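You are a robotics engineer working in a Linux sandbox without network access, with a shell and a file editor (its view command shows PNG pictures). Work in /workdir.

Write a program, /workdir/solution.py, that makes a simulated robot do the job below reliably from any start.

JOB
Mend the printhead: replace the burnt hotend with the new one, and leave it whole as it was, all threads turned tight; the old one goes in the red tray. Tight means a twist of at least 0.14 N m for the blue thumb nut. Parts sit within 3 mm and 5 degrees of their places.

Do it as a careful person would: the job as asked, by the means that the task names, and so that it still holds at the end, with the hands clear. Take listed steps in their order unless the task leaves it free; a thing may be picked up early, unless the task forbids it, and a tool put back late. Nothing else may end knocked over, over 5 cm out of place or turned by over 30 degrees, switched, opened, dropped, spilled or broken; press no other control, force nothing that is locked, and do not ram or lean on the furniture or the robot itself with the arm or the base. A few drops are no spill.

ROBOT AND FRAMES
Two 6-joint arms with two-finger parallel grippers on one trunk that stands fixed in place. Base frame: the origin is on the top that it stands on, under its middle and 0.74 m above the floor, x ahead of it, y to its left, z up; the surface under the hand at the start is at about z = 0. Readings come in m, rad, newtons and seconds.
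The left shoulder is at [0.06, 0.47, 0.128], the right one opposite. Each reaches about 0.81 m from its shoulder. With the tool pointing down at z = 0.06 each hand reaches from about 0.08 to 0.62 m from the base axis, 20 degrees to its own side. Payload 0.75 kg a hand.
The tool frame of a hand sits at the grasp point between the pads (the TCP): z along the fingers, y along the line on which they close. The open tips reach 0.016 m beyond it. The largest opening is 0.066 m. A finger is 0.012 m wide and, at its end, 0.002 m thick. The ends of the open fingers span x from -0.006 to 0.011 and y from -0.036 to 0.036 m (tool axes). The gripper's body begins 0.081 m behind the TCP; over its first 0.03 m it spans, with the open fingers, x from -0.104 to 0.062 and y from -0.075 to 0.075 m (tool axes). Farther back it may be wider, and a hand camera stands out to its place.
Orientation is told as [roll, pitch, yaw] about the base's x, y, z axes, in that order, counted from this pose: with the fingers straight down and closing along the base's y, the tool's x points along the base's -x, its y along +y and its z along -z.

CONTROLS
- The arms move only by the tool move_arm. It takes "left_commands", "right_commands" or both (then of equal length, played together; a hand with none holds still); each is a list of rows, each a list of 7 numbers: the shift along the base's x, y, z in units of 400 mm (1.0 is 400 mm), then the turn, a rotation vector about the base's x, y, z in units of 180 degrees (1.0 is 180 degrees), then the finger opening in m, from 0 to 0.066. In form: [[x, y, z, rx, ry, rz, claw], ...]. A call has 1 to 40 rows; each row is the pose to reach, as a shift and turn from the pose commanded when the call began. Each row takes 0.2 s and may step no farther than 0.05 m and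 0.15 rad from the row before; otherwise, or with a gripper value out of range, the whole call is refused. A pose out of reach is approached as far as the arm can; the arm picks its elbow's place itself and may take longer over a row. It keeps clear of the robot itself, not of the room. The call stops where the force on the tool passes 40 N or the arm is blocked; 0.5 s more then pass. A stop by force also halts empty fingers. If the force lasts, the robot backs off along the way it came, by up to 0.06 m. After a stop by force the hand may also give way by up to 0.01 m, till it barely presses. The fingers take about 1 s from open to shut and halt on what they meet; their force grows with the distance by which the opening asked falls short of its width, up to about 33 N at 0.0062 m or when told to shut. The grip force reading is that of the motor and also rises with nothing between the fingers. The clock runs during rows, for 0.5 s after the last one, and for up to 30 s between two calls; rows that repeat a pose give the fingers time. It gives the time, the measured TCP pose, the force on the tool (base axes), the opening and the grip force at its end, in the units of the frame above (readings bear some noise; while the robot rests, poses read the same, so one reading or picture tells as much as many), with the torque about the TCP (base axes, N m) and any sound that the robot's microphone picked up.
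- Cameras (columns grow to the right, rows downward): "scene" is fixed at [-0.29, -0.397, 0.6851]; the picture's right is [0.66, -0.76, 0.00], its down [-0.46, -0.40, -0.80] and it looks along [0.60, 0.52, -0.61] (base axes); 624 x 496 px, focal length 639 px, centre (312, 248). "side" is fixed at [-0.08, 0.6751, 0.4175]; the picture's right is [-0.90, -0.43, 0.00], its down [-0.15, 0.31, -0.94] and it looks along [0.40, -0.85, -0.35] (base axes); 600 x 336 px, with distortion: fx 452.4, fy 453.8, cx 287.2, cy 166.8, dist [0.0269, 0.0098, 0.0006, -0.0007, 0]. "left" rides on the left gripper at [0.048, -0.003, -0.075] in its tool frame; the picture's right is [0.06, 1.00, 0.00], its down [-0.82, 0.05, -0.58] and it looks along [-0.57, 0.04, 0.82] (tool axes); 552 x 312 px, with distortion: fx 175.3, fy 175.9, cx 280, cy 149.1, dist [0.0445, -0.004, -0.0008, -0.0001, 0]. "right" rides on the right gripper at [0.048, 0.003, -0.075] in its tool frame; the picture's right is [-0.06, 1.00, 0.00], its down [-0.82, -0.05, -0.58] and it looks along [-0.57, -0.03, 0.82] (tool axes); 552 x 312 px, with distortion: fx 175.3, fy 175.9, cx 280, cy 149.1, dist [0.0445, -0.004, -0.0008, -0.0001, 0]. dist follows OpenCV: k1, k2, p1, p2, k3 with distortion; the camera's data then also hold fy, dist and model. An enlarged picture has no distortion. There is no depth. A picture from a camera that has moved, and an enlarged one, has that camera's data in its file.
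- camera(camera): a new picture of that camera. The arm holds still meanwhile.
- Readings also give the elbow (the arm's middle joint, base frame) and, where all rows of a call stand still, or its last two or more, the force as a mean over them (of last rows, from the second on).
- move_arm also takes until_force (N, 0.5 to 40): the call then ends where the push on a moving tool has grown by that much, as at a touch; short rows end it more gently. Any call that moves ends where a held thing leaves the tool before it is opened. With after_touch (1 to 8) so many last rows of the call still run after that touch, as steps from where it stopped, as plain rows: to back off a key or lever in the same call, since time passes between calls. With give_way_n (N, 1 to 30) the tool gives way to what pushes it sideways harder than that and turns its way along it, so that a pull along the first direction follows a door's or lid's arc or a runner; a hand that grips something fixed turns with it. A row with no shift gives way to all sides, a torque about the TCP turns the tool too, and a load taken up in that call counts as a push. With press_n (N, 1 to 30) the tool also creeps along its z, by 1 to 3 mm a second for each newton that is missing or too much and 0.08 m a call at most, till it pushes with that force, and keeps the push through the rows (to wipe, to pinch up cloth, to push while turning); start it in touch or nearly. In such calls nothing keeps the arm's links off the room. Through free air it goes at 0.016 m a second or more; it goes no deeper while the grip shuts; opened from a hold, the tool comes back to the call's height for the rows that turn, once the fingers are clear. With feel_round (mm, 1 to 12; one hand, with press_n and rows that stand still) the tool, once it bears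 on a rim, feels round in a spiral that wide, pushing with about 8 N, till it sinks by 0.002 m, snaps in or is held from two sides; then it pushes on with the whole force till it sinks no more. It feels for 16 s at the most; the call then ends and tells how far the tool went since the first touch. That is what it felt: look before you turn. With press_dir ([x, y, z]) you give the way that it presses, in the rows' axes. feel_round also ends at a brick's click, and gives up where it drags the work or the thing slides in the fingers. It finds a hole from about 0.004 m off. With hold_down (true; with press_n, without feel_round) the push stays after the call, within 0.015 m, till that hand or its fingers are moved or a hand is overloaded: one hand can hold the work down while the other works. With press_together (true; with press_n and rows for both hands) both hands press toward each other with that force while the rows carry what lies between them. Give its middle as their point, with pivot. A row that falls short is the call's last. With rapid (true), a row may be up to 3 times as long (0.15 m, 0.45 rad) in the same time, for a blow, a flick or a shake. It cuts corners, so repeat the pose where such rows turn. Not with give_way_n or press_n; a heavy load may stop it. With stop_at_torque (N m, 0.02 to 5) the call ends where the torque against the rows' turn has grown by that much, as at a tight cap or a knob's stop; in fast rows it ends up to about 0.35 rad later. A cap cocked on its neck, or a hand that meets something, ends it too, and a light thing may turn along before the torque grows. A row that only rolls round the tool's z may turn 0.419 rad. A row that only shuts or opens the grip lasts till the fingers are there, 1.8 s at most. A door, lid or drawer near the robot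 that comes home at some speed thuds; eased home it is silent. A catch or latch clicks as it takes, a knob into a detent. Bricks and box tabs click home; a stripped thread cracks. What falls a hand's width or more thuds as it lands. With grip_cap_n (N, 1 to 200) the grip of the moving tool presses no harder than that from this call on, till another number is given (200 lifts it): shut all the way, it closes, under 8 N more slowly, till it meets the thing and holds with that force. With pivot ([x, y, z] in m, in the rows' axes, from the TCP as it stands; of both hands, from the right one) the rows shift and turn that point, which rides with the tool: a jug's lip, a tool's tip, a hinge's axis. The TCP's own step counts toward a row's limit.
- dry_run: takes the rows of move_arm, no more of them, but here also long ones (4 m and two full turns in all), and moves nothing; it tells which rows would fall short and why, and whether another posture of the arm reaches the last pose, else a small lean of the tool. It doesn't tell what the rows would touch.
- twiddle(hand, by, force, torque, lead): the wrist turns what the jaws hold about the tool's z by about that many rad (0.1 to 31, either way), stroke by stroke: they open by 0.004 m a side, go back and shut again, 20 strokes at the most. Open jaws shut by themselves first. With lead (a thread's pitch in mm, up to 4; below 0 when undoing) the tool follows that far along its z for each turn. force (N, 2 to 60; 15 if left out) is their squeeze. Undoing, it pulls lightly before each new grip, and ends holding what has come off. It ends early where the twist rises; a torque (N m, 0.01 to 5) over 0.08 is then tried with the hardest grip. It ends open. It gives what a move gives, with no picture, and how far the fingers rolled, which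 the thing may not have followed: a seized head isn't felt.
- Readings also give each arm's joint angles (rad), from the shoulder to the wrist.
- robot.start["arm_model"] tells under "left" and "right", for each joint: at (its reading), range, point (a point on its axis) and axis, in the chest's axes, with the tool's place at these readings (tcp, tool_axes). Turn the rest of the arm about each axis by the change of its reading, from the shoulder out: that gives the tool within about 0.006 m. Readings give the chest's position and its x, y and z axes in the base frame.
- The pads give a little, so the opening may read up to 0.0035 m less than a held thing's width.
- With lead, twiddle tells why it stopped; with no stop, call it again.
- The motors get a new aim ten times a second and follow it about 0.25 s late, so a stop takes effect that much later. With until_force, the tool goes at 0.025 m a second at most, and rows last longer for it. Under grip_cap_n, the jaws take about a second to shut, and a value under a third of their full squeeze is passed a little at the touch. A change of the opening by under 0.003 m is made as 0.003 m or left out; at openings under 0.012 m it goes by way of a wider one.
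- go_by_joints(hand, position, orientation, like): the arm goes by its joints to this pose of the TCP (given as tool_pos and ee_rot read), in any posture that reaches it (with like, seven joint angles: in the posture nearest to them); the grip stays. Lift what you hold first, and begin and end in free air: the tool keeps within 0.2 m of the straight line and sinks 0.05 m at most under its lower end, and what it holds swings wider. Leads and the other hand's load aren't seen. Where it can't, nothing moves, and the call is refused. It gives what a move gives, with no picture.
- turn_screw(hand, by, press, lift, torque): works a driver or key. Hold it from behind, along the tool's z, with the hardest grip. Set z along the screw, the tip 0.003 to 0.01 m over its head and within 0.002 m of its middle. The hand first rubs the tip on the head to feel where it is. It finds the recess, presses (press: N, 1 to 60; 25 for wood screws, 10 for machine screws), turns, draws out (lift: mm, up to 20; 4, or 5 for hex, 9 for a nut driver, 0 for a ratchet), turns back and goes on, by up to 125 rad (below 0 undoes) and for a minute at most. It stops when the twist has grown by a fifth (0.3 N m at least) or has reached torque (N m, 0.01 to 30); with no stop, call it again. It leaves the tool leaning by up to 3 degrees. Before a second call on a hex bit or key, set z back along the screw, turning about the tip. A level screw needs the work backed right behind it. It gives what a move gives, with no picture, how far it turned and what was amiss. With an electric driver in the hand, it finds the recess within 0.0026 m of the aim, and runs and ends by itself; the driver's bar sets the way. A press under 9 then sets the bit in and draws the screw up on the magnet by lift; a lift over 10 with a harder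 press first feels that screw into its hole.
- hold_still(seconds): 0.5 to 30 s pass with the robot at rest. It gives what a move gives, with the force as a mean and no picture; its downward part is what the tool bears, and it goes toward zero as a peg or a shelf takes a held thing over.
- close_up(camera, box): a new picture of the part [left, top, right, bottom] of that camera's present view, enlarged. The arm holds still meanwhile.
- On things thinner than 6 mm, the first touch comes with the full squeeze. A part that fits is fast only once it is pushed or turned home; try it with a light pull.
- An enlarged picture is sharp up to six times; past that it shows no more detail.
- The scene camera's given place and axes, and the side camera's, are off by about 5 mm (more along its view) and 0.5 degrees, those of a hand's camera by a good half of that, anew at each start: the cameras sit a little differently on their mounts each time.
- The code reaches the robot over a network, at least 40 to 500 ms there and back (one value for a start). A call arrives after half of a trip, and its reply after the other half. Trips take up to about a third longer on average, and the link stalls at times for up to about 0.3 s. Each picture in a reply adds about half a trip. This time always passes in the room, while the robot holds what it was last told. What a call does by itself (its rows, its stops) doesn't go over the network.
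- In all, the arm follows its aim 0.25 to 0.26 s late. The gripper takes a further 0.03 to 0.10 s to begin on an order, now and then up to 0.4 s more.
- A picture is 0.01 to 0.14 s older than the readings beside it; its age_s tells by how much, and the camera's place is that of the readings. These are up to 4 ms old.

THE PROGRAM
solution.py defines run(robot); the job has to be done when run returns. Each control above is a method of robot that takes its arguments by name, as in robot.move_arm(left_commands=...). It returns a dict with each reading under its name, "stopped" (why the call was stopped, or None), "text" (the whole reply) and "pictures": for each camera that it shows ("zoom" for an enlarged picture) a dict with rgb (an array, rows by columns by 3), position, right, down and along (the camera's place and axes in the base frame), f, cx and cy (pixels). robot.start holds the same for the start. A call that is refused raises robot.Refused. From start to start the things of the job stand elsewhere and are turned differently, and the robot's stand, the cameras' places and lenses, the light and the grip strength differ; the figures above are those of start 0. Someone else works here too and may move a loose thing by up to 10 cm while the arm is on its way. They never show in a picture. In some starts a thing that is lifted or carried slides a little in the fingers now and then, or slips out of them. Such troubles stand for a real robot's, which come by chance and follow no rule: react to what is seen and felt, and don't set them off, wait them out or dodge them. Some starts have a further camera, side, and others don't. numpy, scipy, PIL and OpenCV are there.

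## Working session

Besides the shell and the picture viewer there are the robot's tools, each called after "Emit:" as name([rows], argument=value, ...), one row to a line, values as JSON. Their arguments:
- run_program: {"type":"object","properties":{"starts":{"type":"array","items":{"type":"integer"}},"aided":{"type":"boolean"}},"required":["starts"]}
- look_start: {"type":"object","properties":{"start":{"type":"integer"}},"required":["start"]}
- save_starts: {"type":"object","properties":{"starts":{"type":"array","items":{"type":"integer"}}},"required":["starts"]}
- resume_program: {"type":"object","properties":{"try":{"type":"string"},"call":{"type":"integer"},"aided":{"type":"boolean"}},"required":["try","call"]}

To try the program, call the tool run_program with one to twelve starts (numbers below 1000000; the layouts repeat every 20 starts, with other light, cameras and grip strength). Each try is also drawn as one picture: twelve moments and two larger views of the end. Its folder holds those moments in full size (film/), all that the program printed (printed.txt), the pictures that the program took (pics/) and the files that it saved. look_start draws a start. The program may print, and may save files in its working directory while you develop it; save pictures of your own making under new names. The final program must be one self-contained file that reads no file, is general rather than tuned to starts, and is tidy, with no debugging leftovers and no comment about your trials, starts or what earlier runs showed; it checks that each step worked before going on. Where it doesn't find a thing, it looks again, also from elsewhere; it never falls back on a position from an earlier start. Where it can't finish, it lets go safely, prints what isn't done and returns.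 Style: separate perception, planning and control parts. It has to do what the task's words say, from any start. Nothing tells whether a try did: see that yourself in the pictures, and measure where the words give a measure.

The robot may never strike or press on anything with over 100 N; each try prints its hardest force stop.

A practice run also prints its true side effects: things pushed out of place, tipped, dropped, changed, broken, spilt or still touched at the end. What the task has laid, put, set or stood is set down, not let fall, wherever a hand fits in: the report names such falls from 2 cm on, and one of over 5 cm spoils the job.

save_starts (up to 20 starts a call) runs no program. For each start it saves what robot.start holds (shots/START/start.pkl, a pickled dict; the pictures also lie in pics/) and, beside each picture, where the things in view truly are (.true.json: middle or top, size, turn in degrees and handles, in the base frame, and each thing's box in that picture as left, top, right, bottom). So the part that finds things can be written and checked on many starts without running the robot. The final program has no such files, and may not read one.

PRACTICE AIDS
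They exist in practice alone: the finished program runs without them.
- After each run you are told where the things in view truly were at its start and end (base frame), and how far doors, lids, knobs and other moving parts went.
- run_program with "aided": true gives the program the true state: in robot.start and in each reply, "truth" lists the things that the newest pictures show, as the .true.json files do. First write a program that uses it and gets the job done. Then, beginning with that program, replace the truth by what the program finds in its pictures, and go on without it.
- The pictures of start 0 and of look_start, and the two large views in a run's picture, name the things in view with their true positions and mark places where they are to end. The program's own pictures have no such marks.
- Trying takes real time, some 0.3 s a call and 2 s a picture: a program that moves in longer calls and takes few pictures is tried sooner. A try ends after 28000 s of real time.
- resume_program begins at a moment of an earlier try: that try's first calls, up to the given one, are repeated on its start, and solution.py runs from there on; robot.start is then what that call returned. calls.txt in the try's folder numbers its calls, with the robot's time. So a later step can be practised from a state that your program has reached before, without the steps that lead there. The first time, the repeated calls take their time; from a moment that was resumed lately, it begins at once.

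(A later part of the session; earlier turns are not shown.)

View /workdir/view/m0.png

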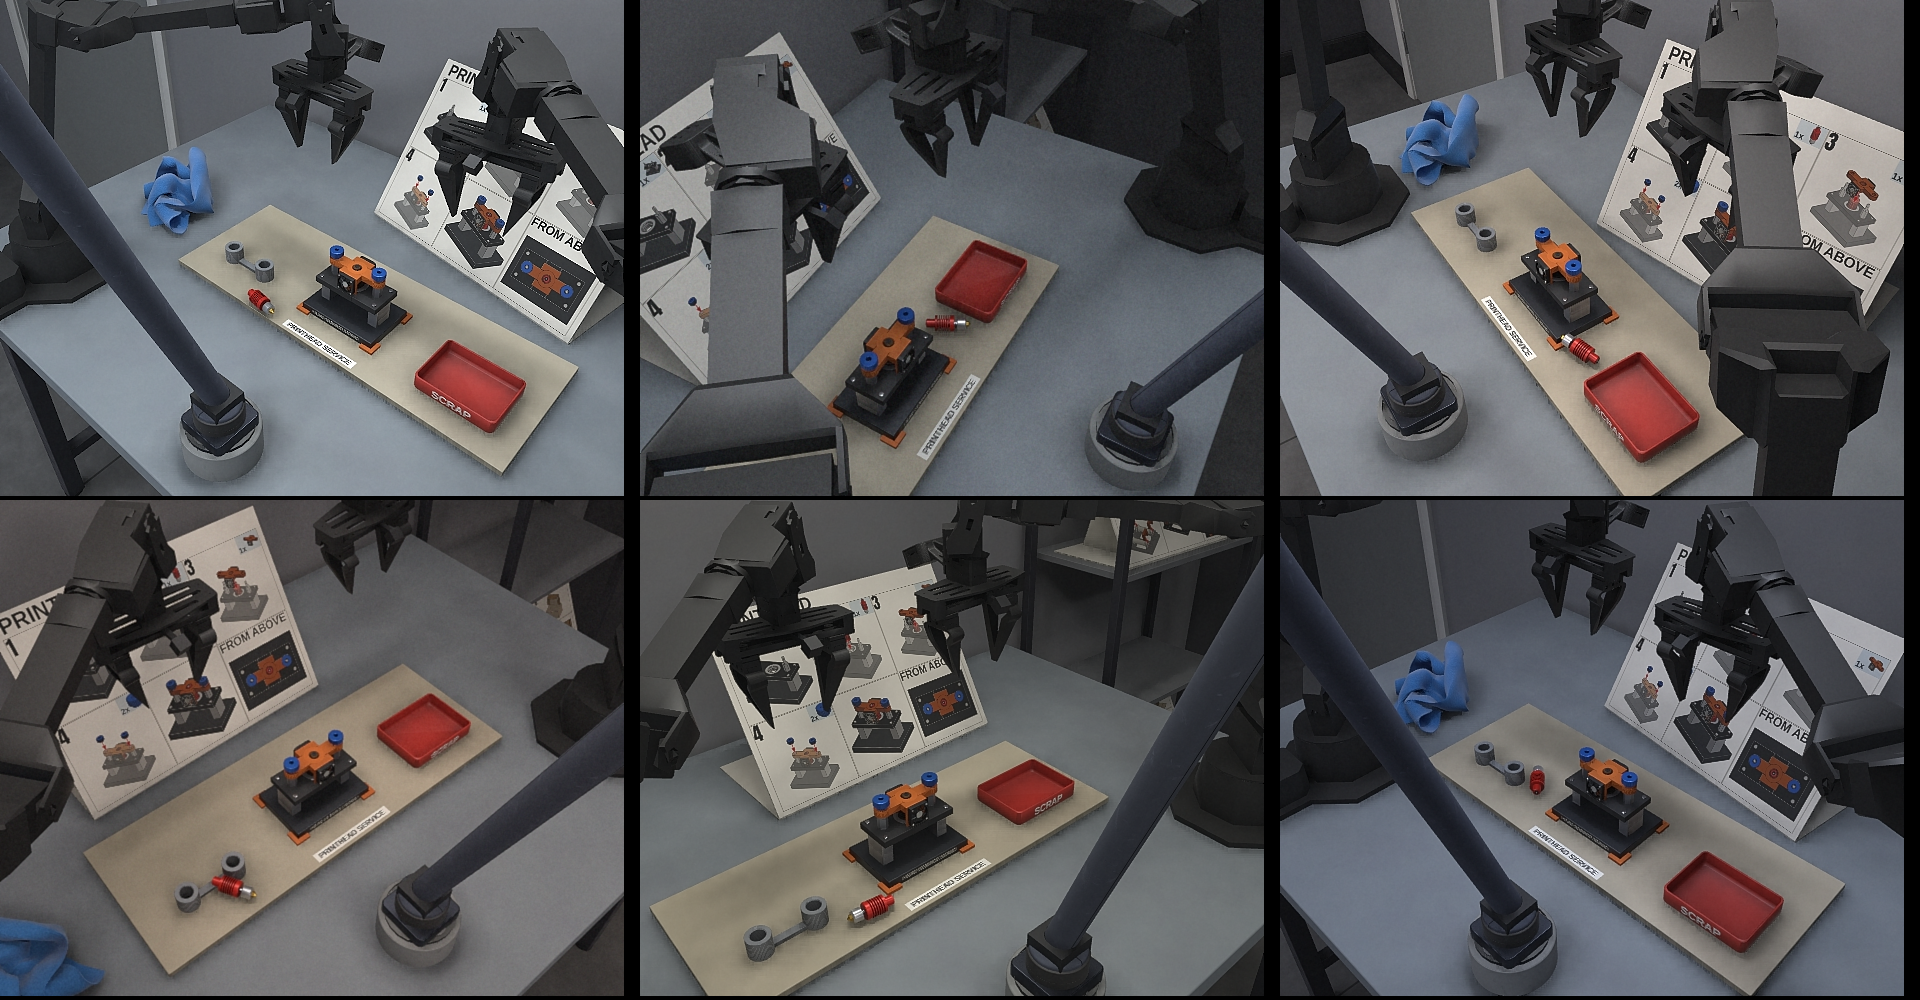

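View /workdir/view/m6.png

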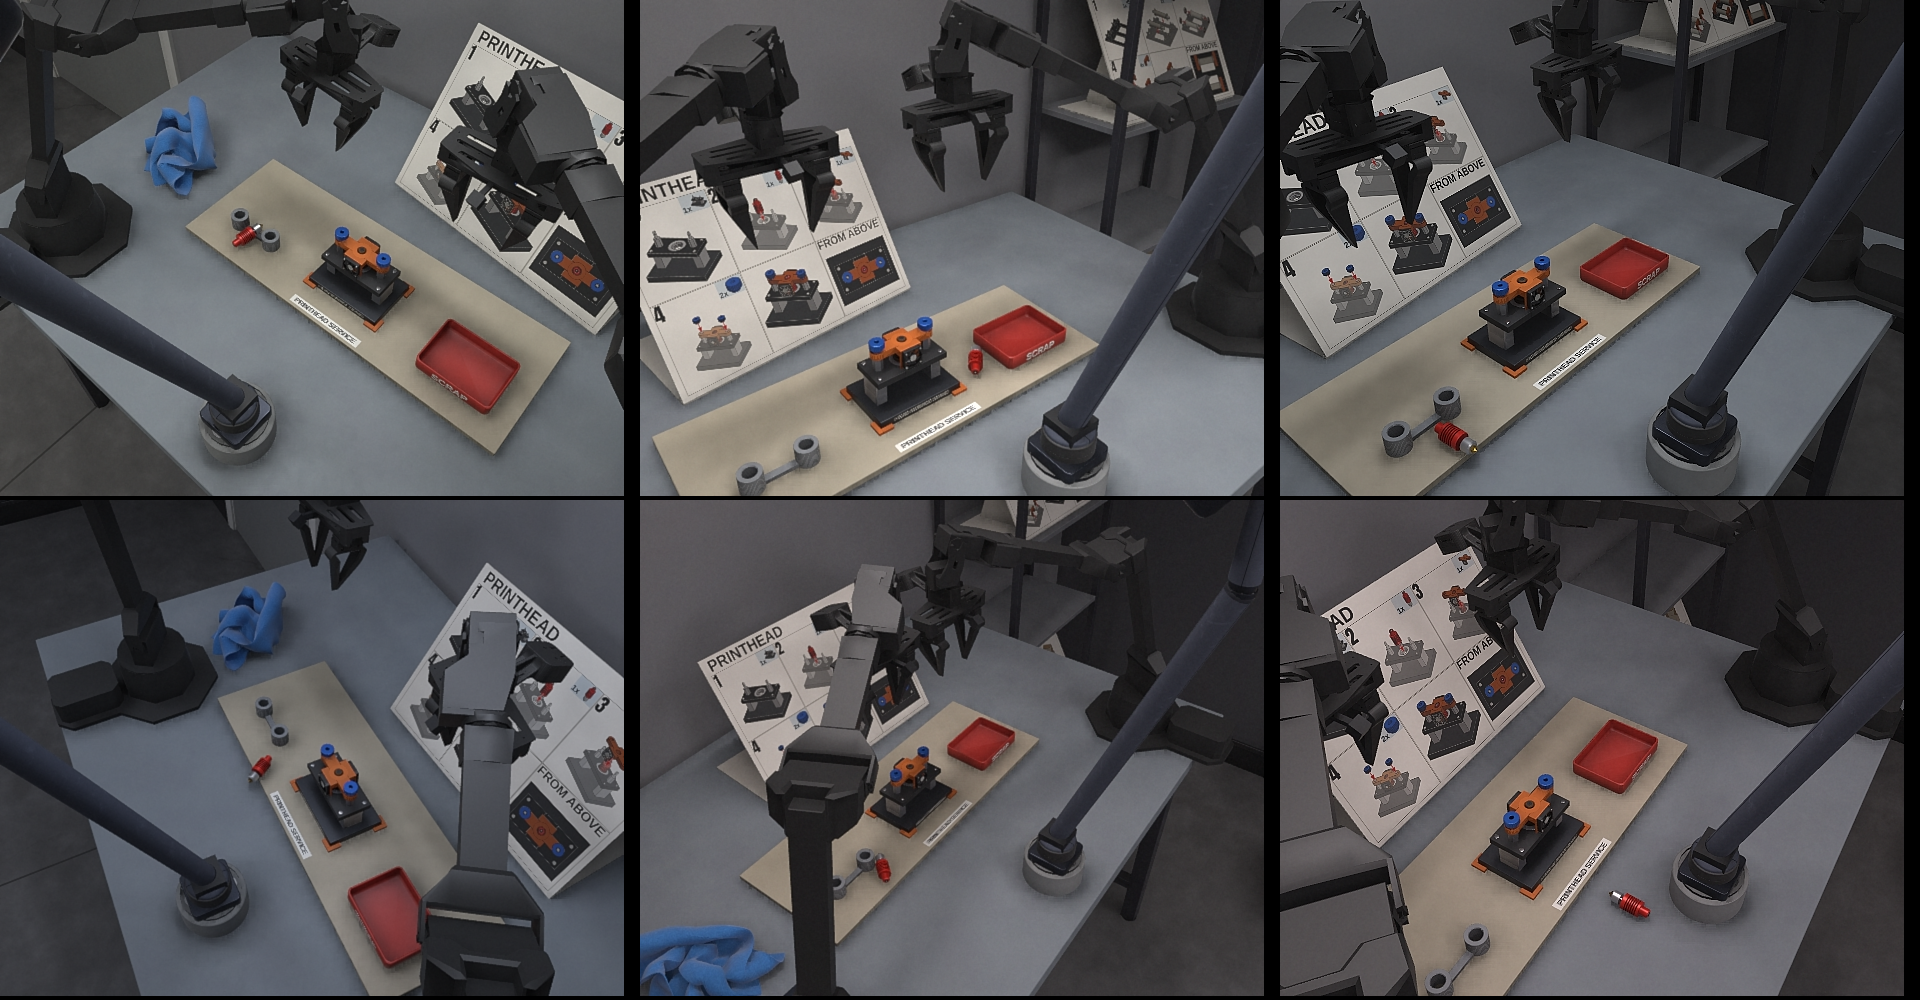

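View /workdir/view/m12.png

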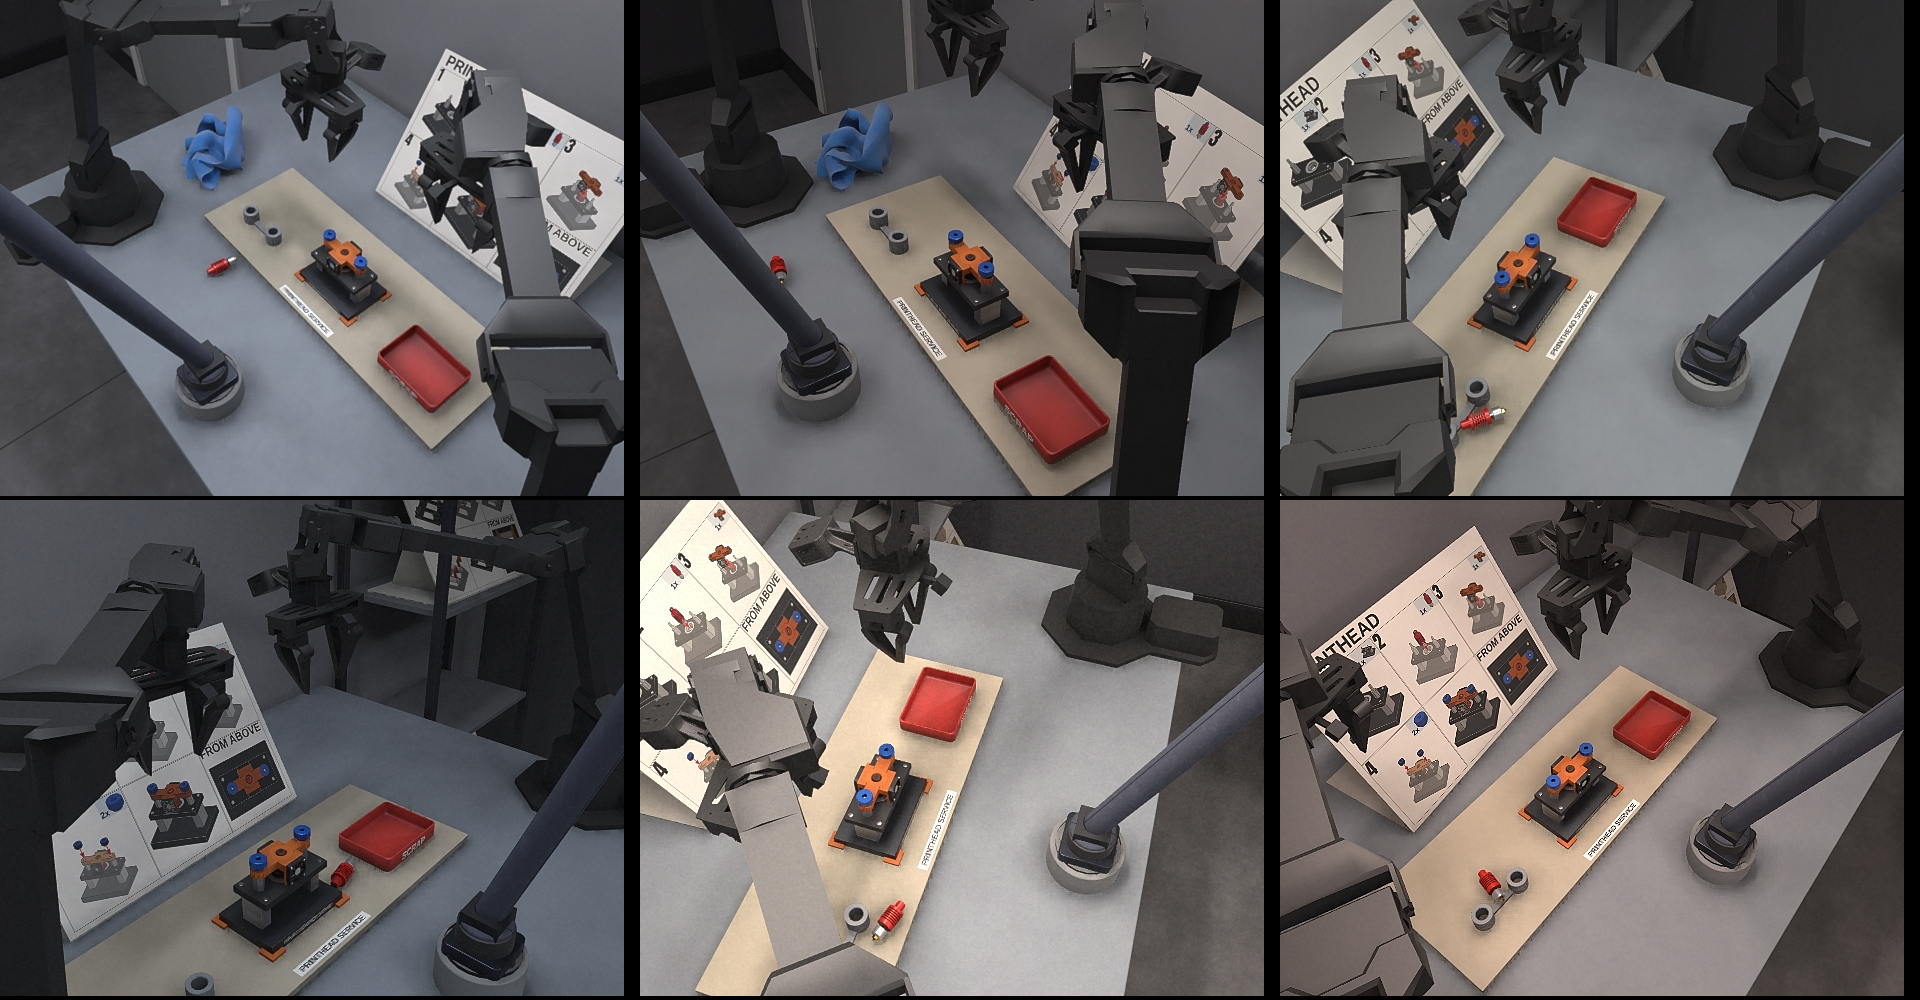

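```bash
cd /workdir; cat > solution.py <<'E'
import numpy as np
def run(robot):
    n=8
    L=[[-0.1/0.4*i/n,0.22/0.4*i/n,0.05/0.4*i/n,0,0,0,0.066] for i in range(1,n+1)]
    R=[[-0.1/0.4*i/n,-0.22/0.4*i/n,0.05/0.4*i/n,0,0,0,0.066] for i in range(1,n+1)]
    r=robot.move_arm(left_commands=L,right_commands=R)
    print(r['text']); print(r.keys(), list(r['pictures']))
    r=robot.camera(camera='scene')
    print(r['text'])
    for box in ([70,60,350,320],[70,60,210,190],[180,60,320,190],[70,190,210,320],[180,150,350,290],[195,255,335,395],[90,380,230,490],[235,260,305,330]):
        r=robot.close_up(camera='scene',box=box)
        p=r['pictures']['zoom']
        print({k:(v if k!='rgb' else v.shape) for k,v in p.items()}, r.get('clock'))
    r=robot.camera(camera='side')
E
```

```text
(no output)
```

Emit:
run_program(starts=[4], aided=true)

```text
start 4: the program ran to its end; ended at 6 s after 11 calls; force stops 0; side effects: none; picture: runs/002_start4/film.png
truly, at the start (base frame, m): new hotend middle [0.22, 0.076, 0.023], turned -7.0 degrees; orange fan cover middle [0.285, -0.03, 0.087], turned -90.0 degrees; blue thumb nut middle [0.285, 0.008, 0.108], turned -90.0 degrees; blue thumb nut middle [0.285, -0.068, 0.108], turned -90.0 degrees; burnt hotend middle [0.285, -0.03, 0.074], turned -90.0 degrees; head scrap top [0.27, -0.235, 0.016], turned -90.0 degrees; printhead middle [0.285, -0.03, 0.06], turned -90.0 degrees; red tray middle [0.27, -0.235, 0.024], turned -90.0 degrees; printhead kit board middle [0.3, -0.03, 0.019], turned -90.0 degrees; leaflet middle [0.574, -0.145, 0.133], turned -88.0 degrees; blue cloth middle [0.314, 0.415, 0.023], its own corners [[0.237, 0.438, 0.001], [0.244, 0.326, 0.007], [0.391, 0.449, 0.001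], [0.298, 0.476, 0.018]], 21% lying open
truly, at the end (base frame, m): new hotend middle [0.22, 0.076, 0.023], turned -7.0 degrees; orange fan cover middle [0.285, -0.03, 0.087], turned -90.0 degrees; blue thumb nut middle [0.285, 0.008, 0.108], turned -90.0 degrees; blue thumb nut middle [0.285, -0.068, 0.108], turned -90.0 degrees; burnt hotend middle [0.285, -0.03, 0.074], turned -90.0 degrees; head scrap top [0.27, -0.235, 0.016], turned -90.0 degrees; blue cloth middle [0.314, 0.415, 0.023], its own corners [[0.237, 0.438, 0.001], [0.244, 0.326, 0.007], [0.391, 0.449, 0.001], [0.298, 0.476, 0.018]], 21% lying open; red tray middle [0.27, -0.235, 0.024], turned -90.0 degrees; printhead middle [0.285, -0.03, 0.06], turned -90.0 degrees; printhead kit board middle [0.3, -0.03, 0.019], turned -90.0 degrees
e', 'left_width', 'left_grasp_force', 'left_joint angles', 'left_elbow', 'right_tool_pos', 'right_ee_rot', 'right_wrist_force', 'right_torque', 'right_width', 'right_grasp_force', 'right_joint angles', 'right_elbow', "left joints allow a turn about the tool's z of", "right joints allow a turn about the tool's z of", 'chest position', 'chest axes', 'truth', 'pictures']) []
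taken
{'position': array([-0.2962,  0.3846,  0.5981]), 'right': array([-0.6458, -0.7635,  0.    ]), 'down': array([-0.3868,  0.3271, -0.8622]), 'along': array([ 0.6583, -0.5568, -0.5066]), 'f': 1299.9, 'cx': 506.6, 'cy': 358.6, 'age_s': 0.075, 'rgb': (496, 624, 3)} None
{'position': array([-0.2962,  0.3846,  0.5981]), 'right': array([-0.6458, -0.7635,  0.    ]), 'down': array([-0.3868,  0.3271, -0.8622]), 'along': array([ 0.6583, -0.5568, -0.5066]), 'f': 2599.7, 'cx': 968.2, 'cy': 717.3, 'age_s': 0.054, 'rgb': (496, 624, 3)} None
{'position': array([-0.2962,  0.3846,  0.5981]), 'right': array([-0.6458, -0.7635,  0.    ]), 'down': array([-0.3868,  0.3271, -0.8622]), 'along': array([ 0.6583, -0.5568, -0.5066]), 'f': 2599.7, 'cx': 548.6, 'cy': 717.3, 'age_s': 0.034, 'rgb': (496, 624, 3)} None
{'position': array([-0.2962,  0.3846,  0.5981]), 'right': array([-0.6458, -0.7635,  0.    ]), 'down': array([-0.3868,  0.3271, -0.8622]), 'along': array([ 0.6583, -0.5568, -0.5066]), 'f': 2599.7, 'cx': 968.2, 'cy': 221.3, 'age_s': 0.08, 'rgb': (496, 624, 3)} None
{'position': array([-0.2962,  0.3846,  0.5981]), 'right': array([-0.6458, -0.7635,  0.    ]), 'down': array([-0.3868,  0.3271, -0.8622]), 'along': array([ 0.6583, -0.5568, -0.5066]), 'f': 2414.0, 'cx': 478.5, 'cy': 347.2, 'age_s': 0.08, 'rgb': (496, 624, 3)} None
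{'position': array([-0.2962,  0.3846,  0.5981]), 'right': array([-0.6458, -0.7635,  0.    ]), 'down': array([-0.3868,  0.3271, -0.8622]), 'along': array([ 0.6583, -0.5568, -0.5066]), 'f': 2414.0, 'cx': 478.5, 'cy': -24.8, 'age_s': 0.079, 'rgb': (496, 624, 3)} None
{'position': array([-0.2962,  0.3846,  0.5981]), 'right': array([-0.6458, -0.7635,  0.    ]), 'down': array([-0.3868,  0.3271, -0.8622]), 'along': array([ 0.6583, -0.5568, -0.5066]), 'f': 3037.0, 'cx': 989.5, 'cy': -585.5, 'age_s': 0.069, 'rgb': (496, 624, 3)} None
{'position': array([-0.2962,  0.3846,  0.5981]), 'right': array([-0.6458, -0.7635,  0.    ]), 'down': array([-0.3868,  0.3271, -0.8622]), 'along': array([ 0.6583, -0.5568, -0.5066]), 'f': 4828.0, 'cx': 609.6, 'cy': -85.0, 'age_s': 0.058, 'rgb': (496, 624, 3)} None
```

```bash
cd /workdir; ls runs/002_start4 runs/002_start4/pics; head -30 runs/002_start4/printed.txt; cat runs/002_start4/calls.txt | cut -c1-200; cat > mont.py <<'E'
import sys
from PIL import Image, ImageDraw
def mont(files,out,cols=3,scale=1.0,label=True):
    ims=[Image.open(f).convert('RGB') if isinstance(f,str) else f for f in files]
    if scale!=1: ims=[im.resize((int(im.width*scale),int(im.height*scale)),Image.LANCZOS) for im in ims]
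    w=max(i.width for i in ims);h=max(i.height for i in ims)
    rows=(len(ims)+cols-1)//cols
    W=Image.new('RGB',(w*min(cols,len(ims)),h*rows))
    d=ImageDraw.Draw(W)
    for i,im in enumerate(ims):
        W.paste(im,(w*(i%cols),h*(i//cols)))
        if label and isinstance(files[i],str): d.text((w*(i%cols)+3,h*(i//cols)+3),files[i].split('/')[-1],fill=(255,255,0))
    W.save(out)
if __name__=='__main__':
    mont(sys.argv[4:],sys.argv[1],int(sys.argv[2]),float(sys.argv[3]))
E
python3 mont.py view/a.png 3 1 $(ls runs/002_start4/pics/*zoom.png | tail -7 | grep -v xxx)
```

```text
runs/002_start4:
calls.txt
film
film.png
pics
printed.txt
solution.py

runs/002_start4/pics:
000_left.json
000_left.png
000_right.json
000_right.png
000_scene.json
000_scene.png
000_side.json
000_side.png
002_scene.json
002_scene.png
003_zoom.json
003_zoom.png
004_zoom.json
004_zoom.png
005_zoom.json
005_zoom.png
006_zoom.json
006_zoom.png
007_zoom.json
007_zoom.png
008_zoom.json
008_zoom.png
009_zoom.json
009_zoom.png
010_zoom.json
010_zoom.png
011_side.json
011_side.png
clock: 2.3
left_tool_pos: [0.2471, 0.2864, 0.298]
left_ee_rot: [0.005, 0.009, -0.007]
left_wrist_force: [2.8, -3.6, 2.5]
left_torque: [-0.03, -0.09, 0.11]
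left_width: 0.066
left_grasp_force: 0.1
left_joint angles: [0.773, -0.29, 0.0, 1.642, 0.003, 1.801, 0.766]
left_elbow: [0.0391, 0.49, 0.4332]
right_tool_pos: [0.2119, -0.3852, 0.2989]
right_ee_rot: [-0.002, 0.007, 0.005]
right_wrist_force: [2.1, 1.1, 2.4]
right_torque: [0.05, -0.01, -0.01]
right_width: 0.066
right_grasp_force: 0.0
right_joint angles: [0.506, -0.571, 0.0, 1.852, 0.002, 1.869, 0.501]
right_elbow: [-0.0379, -0.524, 0.413]
left joints allow a turn about the tool's z of: [3.665, -2.269]
right joints allow a turn about the tool's z of: [2.443, -3.491]
chest position: [0.0, 0.0001, 0.1281]
chest axes: [[1.0, 0.0, 0.0], [0.0, 1.0, 0.0], [0.0, 0.0, 1.0]]
dict_keys(['stopped', 'text', 'clock', 'left_tool_pos', 'left_ee_rot', 'left_wrist_force', 'left_torque', 'left_width', 'left_grasp_force', 'left_joint angles', 'left_elbow', 'right_tool_pos', 'right_ee_rot', 'right_wrist_force', 'right_torque', 'right_width', 'right_grasp_force', 'right_joint angles', 'right_elbow', "left joints allow a turn about the tool's z of", "right joints allow a turn about the tool's z of", 'chest position', 'chest axes', 'truth', 'pictures']) []
taken
{'position': array([-0.2962,  0.3846,  0.5981]), 'right': array([-0.6458, -0.7635,  0.    ]), 'down': array([-0.3868,  0.3271, -0.8622]), 'along': array([ 0.6583, -0.5568, -0.5066]), 'f': 1299.9, 'cx': 506.6, 'cy': 358.6, 'age_s': 0.075, 'rgb': (496, 624, 3)} None
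{'position': array([-0.2962,  0.3846,  0.5981]), 'right': array([-0.6458, -0.7635,  0.    ]), 'down': array([-0.3868,  0.3271, -0.8622]), 'along': array([ 0.6583, -0.5568, -0.5066]), 'f': 2599.7, 'cx': 968.2, 'cy': 717.3, 'age_s': 0.054, 'rgb': (496, 624, 3)} None
{'position': array([-0.2962,  0.3846,  0.5981]), 'right': array([-0.6458, -0.7635,  0.    ]), 'down': array([-0.3868,  0.3271, -0.8622]), 'along': array([ 0.6583, -0.5568, -0.5066]), 'f': 2599.7, 'cx': 548.6, 'cy': 717.3, 'age_s': 0.034, 'rgb': (496, 624, 3)} None
{'position': array([-0.2962,  0.3846,  0.5981]), 'right': array([-0.6458, -0.7635,  0.    ]), 'down': array([-0.3868,  0.3271, -0.8622]), 'along': array([ 0.6583, -0.5568, -0.5066]), 'f': 2599.7, 'cx': 968.2, 'cy': 221.3, 'age_s': 0.08, 'rgb': (496, 624, 3)} None
{'position': array([-0.2962,  0.3846,  0.5981]), 'right': array([-0.6458, -0.7635,  0.    ]), 'down': array([-0.3868,  0.3271, -0.8622]), 'along': array([ 0.6583, -0.5568, -0.5066]), 'f': 2414.0, 'cx': 478.5, 'cy': 347.2, 'age_s': 0.08, 'rgb': (496, 624, 3)} None
{'position': array([-0.2962,  0.3846,  0.5981]), 'right': array([-0.6458, -0.7635,  0.    ]), 'down': array([-0.3868,  0.3271, -0.8622]), 'along': array([ 0.6583, -0.5568, -0.5066]), 'f': 2414.0, 'cx': 478.5, 'cy': -24.8, 'age_s': 0.079, 'rgb': (496, 624, 3)} None
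{'position': array([-0.2962,  0.3846,  0.5981]), 'right': array([-0.6458, -0.7635,  0.    ]), 'down': array([-0.3868,  0.3271, -0.8622]), 'along': array([ 0.6583, -0.5568, -0.5066]), 'f': 3037.0, 'cx': 989.5, 'cy': -585.5, 'age_s': 0.069, 'rgb': (496, 624, 3)} None
1 2.3 s move_arm
2 2.5 s camera
3 2.9 s close_up
4 3.3 s close_up
5 3.7 s close_up
6 4.1 s close_up
7 4.5 s close_up
8 4.9 s close_up
9 5.2 s close_up
10 5.6 s close_up
11 6.0 s camera
```

View /workdir/view/a.png

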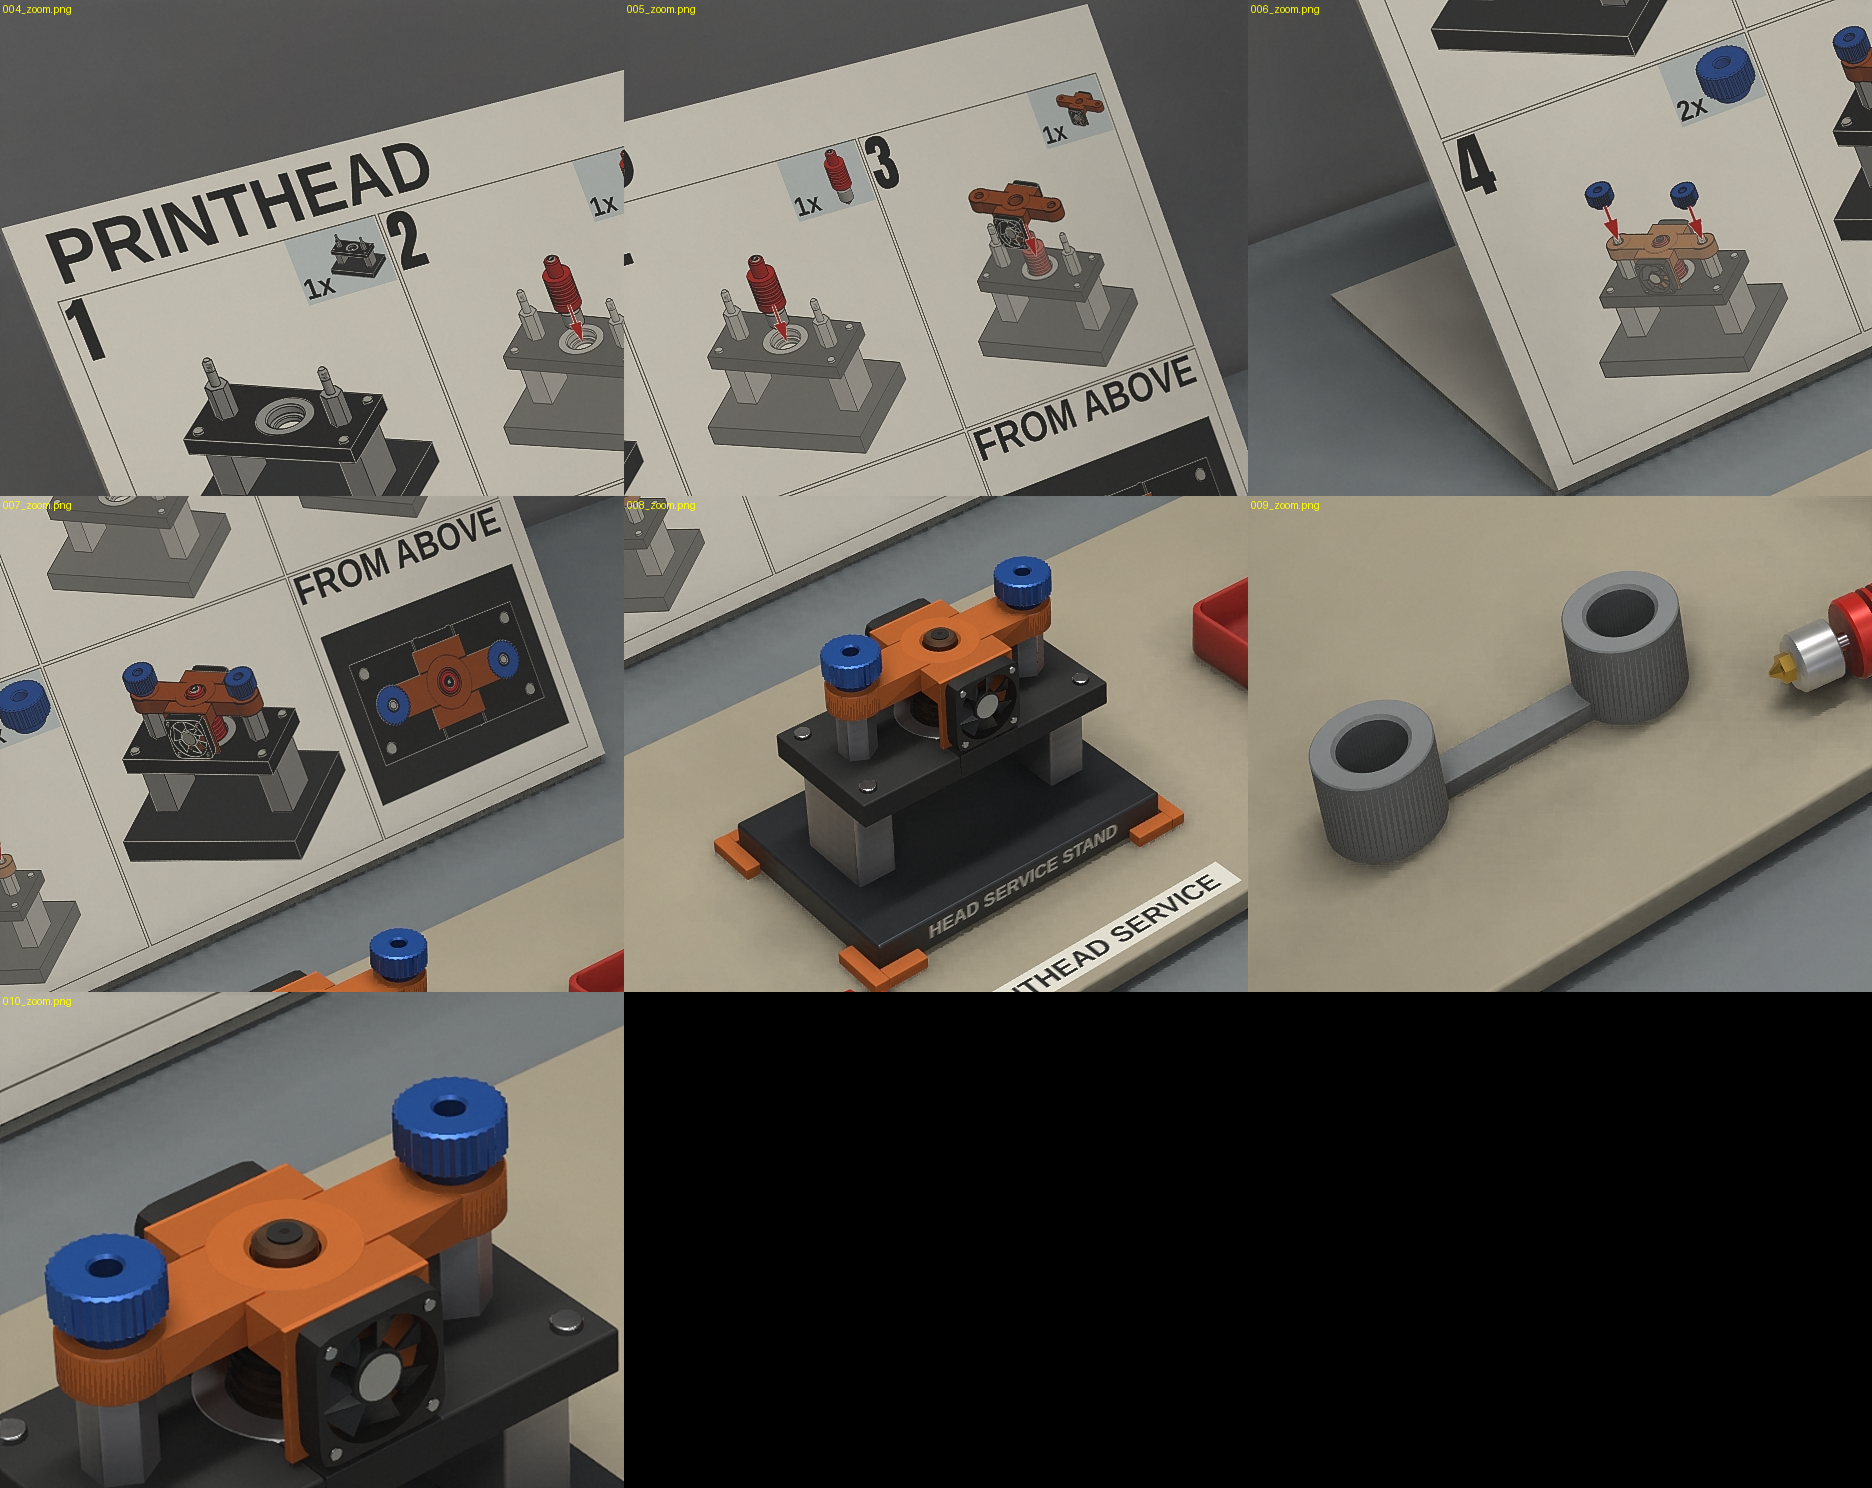

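```bash
cd /workdir; cat > solution.py <<'E'
import numpy as np, os, sys, time, pickle
from scipy.spatial.transform import Rotation as Rot
R0=np.diag([-1.,1,-1])
def pose(r,h):
    return np.array(r[h+'_tool_pos']), Rot.from_euler('xyz',r[h+'_ee_rot']).as_matrix()@R0
def mv(robot,h,d,rv=(0,0,0),w=0.066,hold=0,step=0.03,**k):
    d=np.array(d,float);rv=np.array(rv,float)
    n=max(1,int(np.ceil(max(np.linalg.norm(d)/step,np.linalg.norm(rv)/0.12))))
    rows=[[*(d*i/n/0.4),*(rv*i/n/np.pi),w] for i in range(1,n+1)]
    rows+= [rows[-1]]*hold
    return robot.move_arm(**{h+'_commands':[[float(x) for x in r] for r in rows]},**k)
def run(robot):
    print(os.getcwd(), os.path.exists('/workdir/mont.py'), os.cpu_count())
    t0=time.time()
    r=mv(robot,'right',[-0.1,-0.2,0.05])
    p,R=pose(r,'left')
    tgt=np.array([0.285,0.008,0.17])
    r=mv(robot,'left',tgt-p)
    def show(tag,r):
        print(tag,r['clock'],np.round((np.array(r['left_tool_pos'])-tgt)*1000,1),r['left_ee_rot'],r['left_wrist_force'],r['left_torque'],r['stopped'])
    show('arrive',r)
    r=robot.hold_still(seconds=1); show('still',r)
    for ax in range(3):
        for sgn in (1,-1):
            for i in range(7):
                d=np.zeros(3); d[ax]=sgn*0.0015
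                r=mv(robot,'left',d); show(f'{ax} {sgn}',r)
    print('real',time.time()-t0)
    for i in range(6):
        p,R=pose(r,'left')
        r=mv(robot,'left',tgt-p,Rot.from_matrix(R0@R.T).as_rotvec()); show('servo',r)
    t0=time.time()
    r=robot.camera(camera='left'); print(r['pictures']['left']['position'], r['truth'])
    print('real',time.time()-t0)
    r=robot.close_up(camera='left',box=[140,0,420,160])
    print({k:(v if k!='rgb' else v.shape) for k,v in r['pictures']['zoom'].items()})
    r=robot.close_up(camera='left',box=[230,60,330,160])
    print({k:(v if k!='rgb' else v.shape) for k,v in r['pictures']['zoom'].items()})
    r=robot.close_up(camera='left',box=[180,80,380,200])
    print('real',time.time()-t0)
    r=mv(robot,'left',[0,0,0],w=0.0,hold=3); print(r['text'])
    r=robot.camera(camera='left')
    r=robot.close_up(camera='left',box=[230,90,330,190])
    r=robot.close_up(camera='scene',box=[180,180,350,340])
E
```

```text
(no output)
```

Emit:
run_program(starts=[4], aided=true)

```text
start 4: the program ran to its end; ended at 57 s after 59 calls; force stops 0; side effects: none; picture: runs/003_start4/film.png
truly, at the start (base frame, m): new hotend middle [0.22, 0.076, 0.023], turned -7.0 degrees; orange fan cover middle [0.285, -0.03, 0.087], turned -90.0 degrees; blue thumb nut middle [0.285, 0.008, 0.108], turned -90.0 degrees; blue thumb nut middle [0.285, -0.068, 0.108], turned -90.0 degrees; burnt hotend middle [0.285, -0.03, 0.074], turned -90.0 degrees; head scrap top [0.27, -0.235, 0.016], turned -90.0 degrees; printhead middle [0.285, -0.03, 0.06], turned -90.0 degrees; red tray middle [0.27, -0.235, 0.024], turned -90.0 degrees; printhead kit board middle [0.3, -0.03, 0.019], turned -90.0 degrees; leaflet middle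 [0.574, -0.145, 0.133], turned -88.0 degrees; blue cloth middle [0.314, 0.415, 0.023], its own corners [[0.237, 0.438, 0.001], [0.244, 0.326, 0.007], [0.391, 0.449, 0.001], [0.298, 0.476, 0.018]], 21% lying open
truly, at the end (base frame, m): new hotend middle [0.22, 0.076, 0.023], turned -7.0 degrees; orange fan cover middle [0.285, -0.03, 0.087], turned -90.0 degrees; blue thumb nut middle [0.285, 0.008, 0.108], turned -90.0 degrees; blue thumb nut middle [0.285, -0.068, 0.108], turned -90.0 degrees; burnt hotend middle [0.285, -0.03, 0.074], turned -90.0 degrees; head scrap top [0.27, -0.235, 0.016], turned -90.0 degrees; printhead middle [0.285, -0.03, 0.06], turned -90.0 degrees; printhead kit board middle [0.3, -0.03, 0.019], turned -90.0 degrees; red tray middle [0.27, -0.235, 0.024], turned -90.0 degrees; leaflet middle [0.574, -0.145, 0.133], turned -88.0 degrees; blue cloth middle [0.314, 0.415, 0.023], its own corners [[0.237, 0.438, 0.001], [0.244, 0.326, 0.007], [0.391, 0.449, 0.001], [0.298, 0.476, 0.018]], 21% lying open
115]}, {'name': 'burnt hotend', 'centre': [0.285, -0.03, 0.074], 'size': [0.022, 0.022, 0.061], 'yaw': -90.0, 'tilt': 0, 'foot_top_z': [0.044, 0.105]}, {'name': 'head scrap', 'top': [0.27, -0.235, 0.016], 'size': [0.114, 0.084], 'yaw': -90.0}, {'name': 'printhead', 'centre': [0.285, -0.03, 0.06], 'size': [0.13, 0.09, 0.097], 'yaw': -90.0, 'tilt': 0, 'foot_top_z': [0.012, 0.109]}, {'name': 'printhead kit board', 'centre': [0.3, -0.03, 0.019], 'size': [0.6, 0.22, 0.038], 'yaw': -90.0, 'tilt': 0, 'foot_top_z': [0.0, 0.038]}, {'name': 'red tray', 'centre': [0.27, -0.235, 0.024], 'size': [0.12, 0.09, 0.024], 'yaw': -90.0, 'tilt': 0, 'foot_top_z': [0.012, 0.036]}, {'name': 'leaflet', 'centre': [0.574, -0.145, 0.133], 'size': [0.42, 0.193, 0.265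], 'yaw': -88.0, 'tilt': 0, 'foot_top_z': [0.0, 0.265]}, {'name': 'blue cloth', 'centre': [0.314, 0.415, 0.023], 'corners': [[0.237, 0.438, 0.001], [0.244, 0.326, 0.007], [0.404, 0.44, 0.044], [0.389, 0.482, 0.016]], 'top_z': 0.069, 'own_corners': [[0.237, 0.438, 0.001], [0.244, 0.326, 0.007], [0.391, 0.449, 0.001], [0.298, 0.476, 0.018]], 'lies_open': 0.21}]
real 0.7676353454589844
{'position': array([0.2367, 0.004 , 0.2475]), 'right': array([-0.0557,  0.9983, -0.0126]), 'down': array([0.815 , 0.0527, 0.5771]), 'along': array([ 0.5768,  0.0218, -0.8166]), 'f': 354.4, 'cx': 275.9, 'cy': 291.9, 'age_s': 0.042, 'rgb': (315, 552, 3)}
{'position': array([0.2367, 0.004 , 0.2476]), 'right': array([-0.0557,  0.9983, -0.0126]), 'down': array([0.815 , 0.0527, 0.5771]), 'along': array([ 0.5769,  0.0218, -0.8165]), 'f': 559.0, 'cx': 275.9, 'cy': 279.8, 'age_s': 0.022, 'rgb': (315, 552, 3)}
real 2.7400805950164795
clock: 56.2
left_tool_pos: [0.2848, 0.0069, 0.1725]
left_ee_rot: [-0.007, -0.003, -0.003]
left_wrist_force: [0.9, -1.2, -1.9]
left_mean force: [1.23, -3.27, -0.99]
left_torque: [-0.05, -0.06, 0.06]
left_width: 0.0
left_grasp_force: 23.6
left_joint angles: [1.119, 0.581, 0.0, 0.902, 0.0, 1.651, 1.115]
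left_elbow: [0.154, 0.2771, 0.3459]
right_tool_pos: [0.2107, -0.3668, 0.2973]
right_ee_rot: [-0.005, 0.01, 0.005]
right_wrist_force: [0.4, 0.7, -0.1]
right_mean force: [0.32, 0.57, 0.11]
right_torque: [0.0, 0.01, -0.03]
right_width: 0.066
right_grasp_force: 0.2
right_joint angles: [0.599, -0.541, 0.0, 1.838, 0.002, 1.857, 0.593]
right_elbow: [-0.026, -0.5279, 0.416]
left joints allow a turn about the tool's z of: [4.014, -1.92]
chest position: [0.0, 0.0001, 0.1281]
chest axes: [[1.0, 0.0, 0.0], [0.0, 1.0, 0.0], [0.0, 0.0, 1.0]]
```

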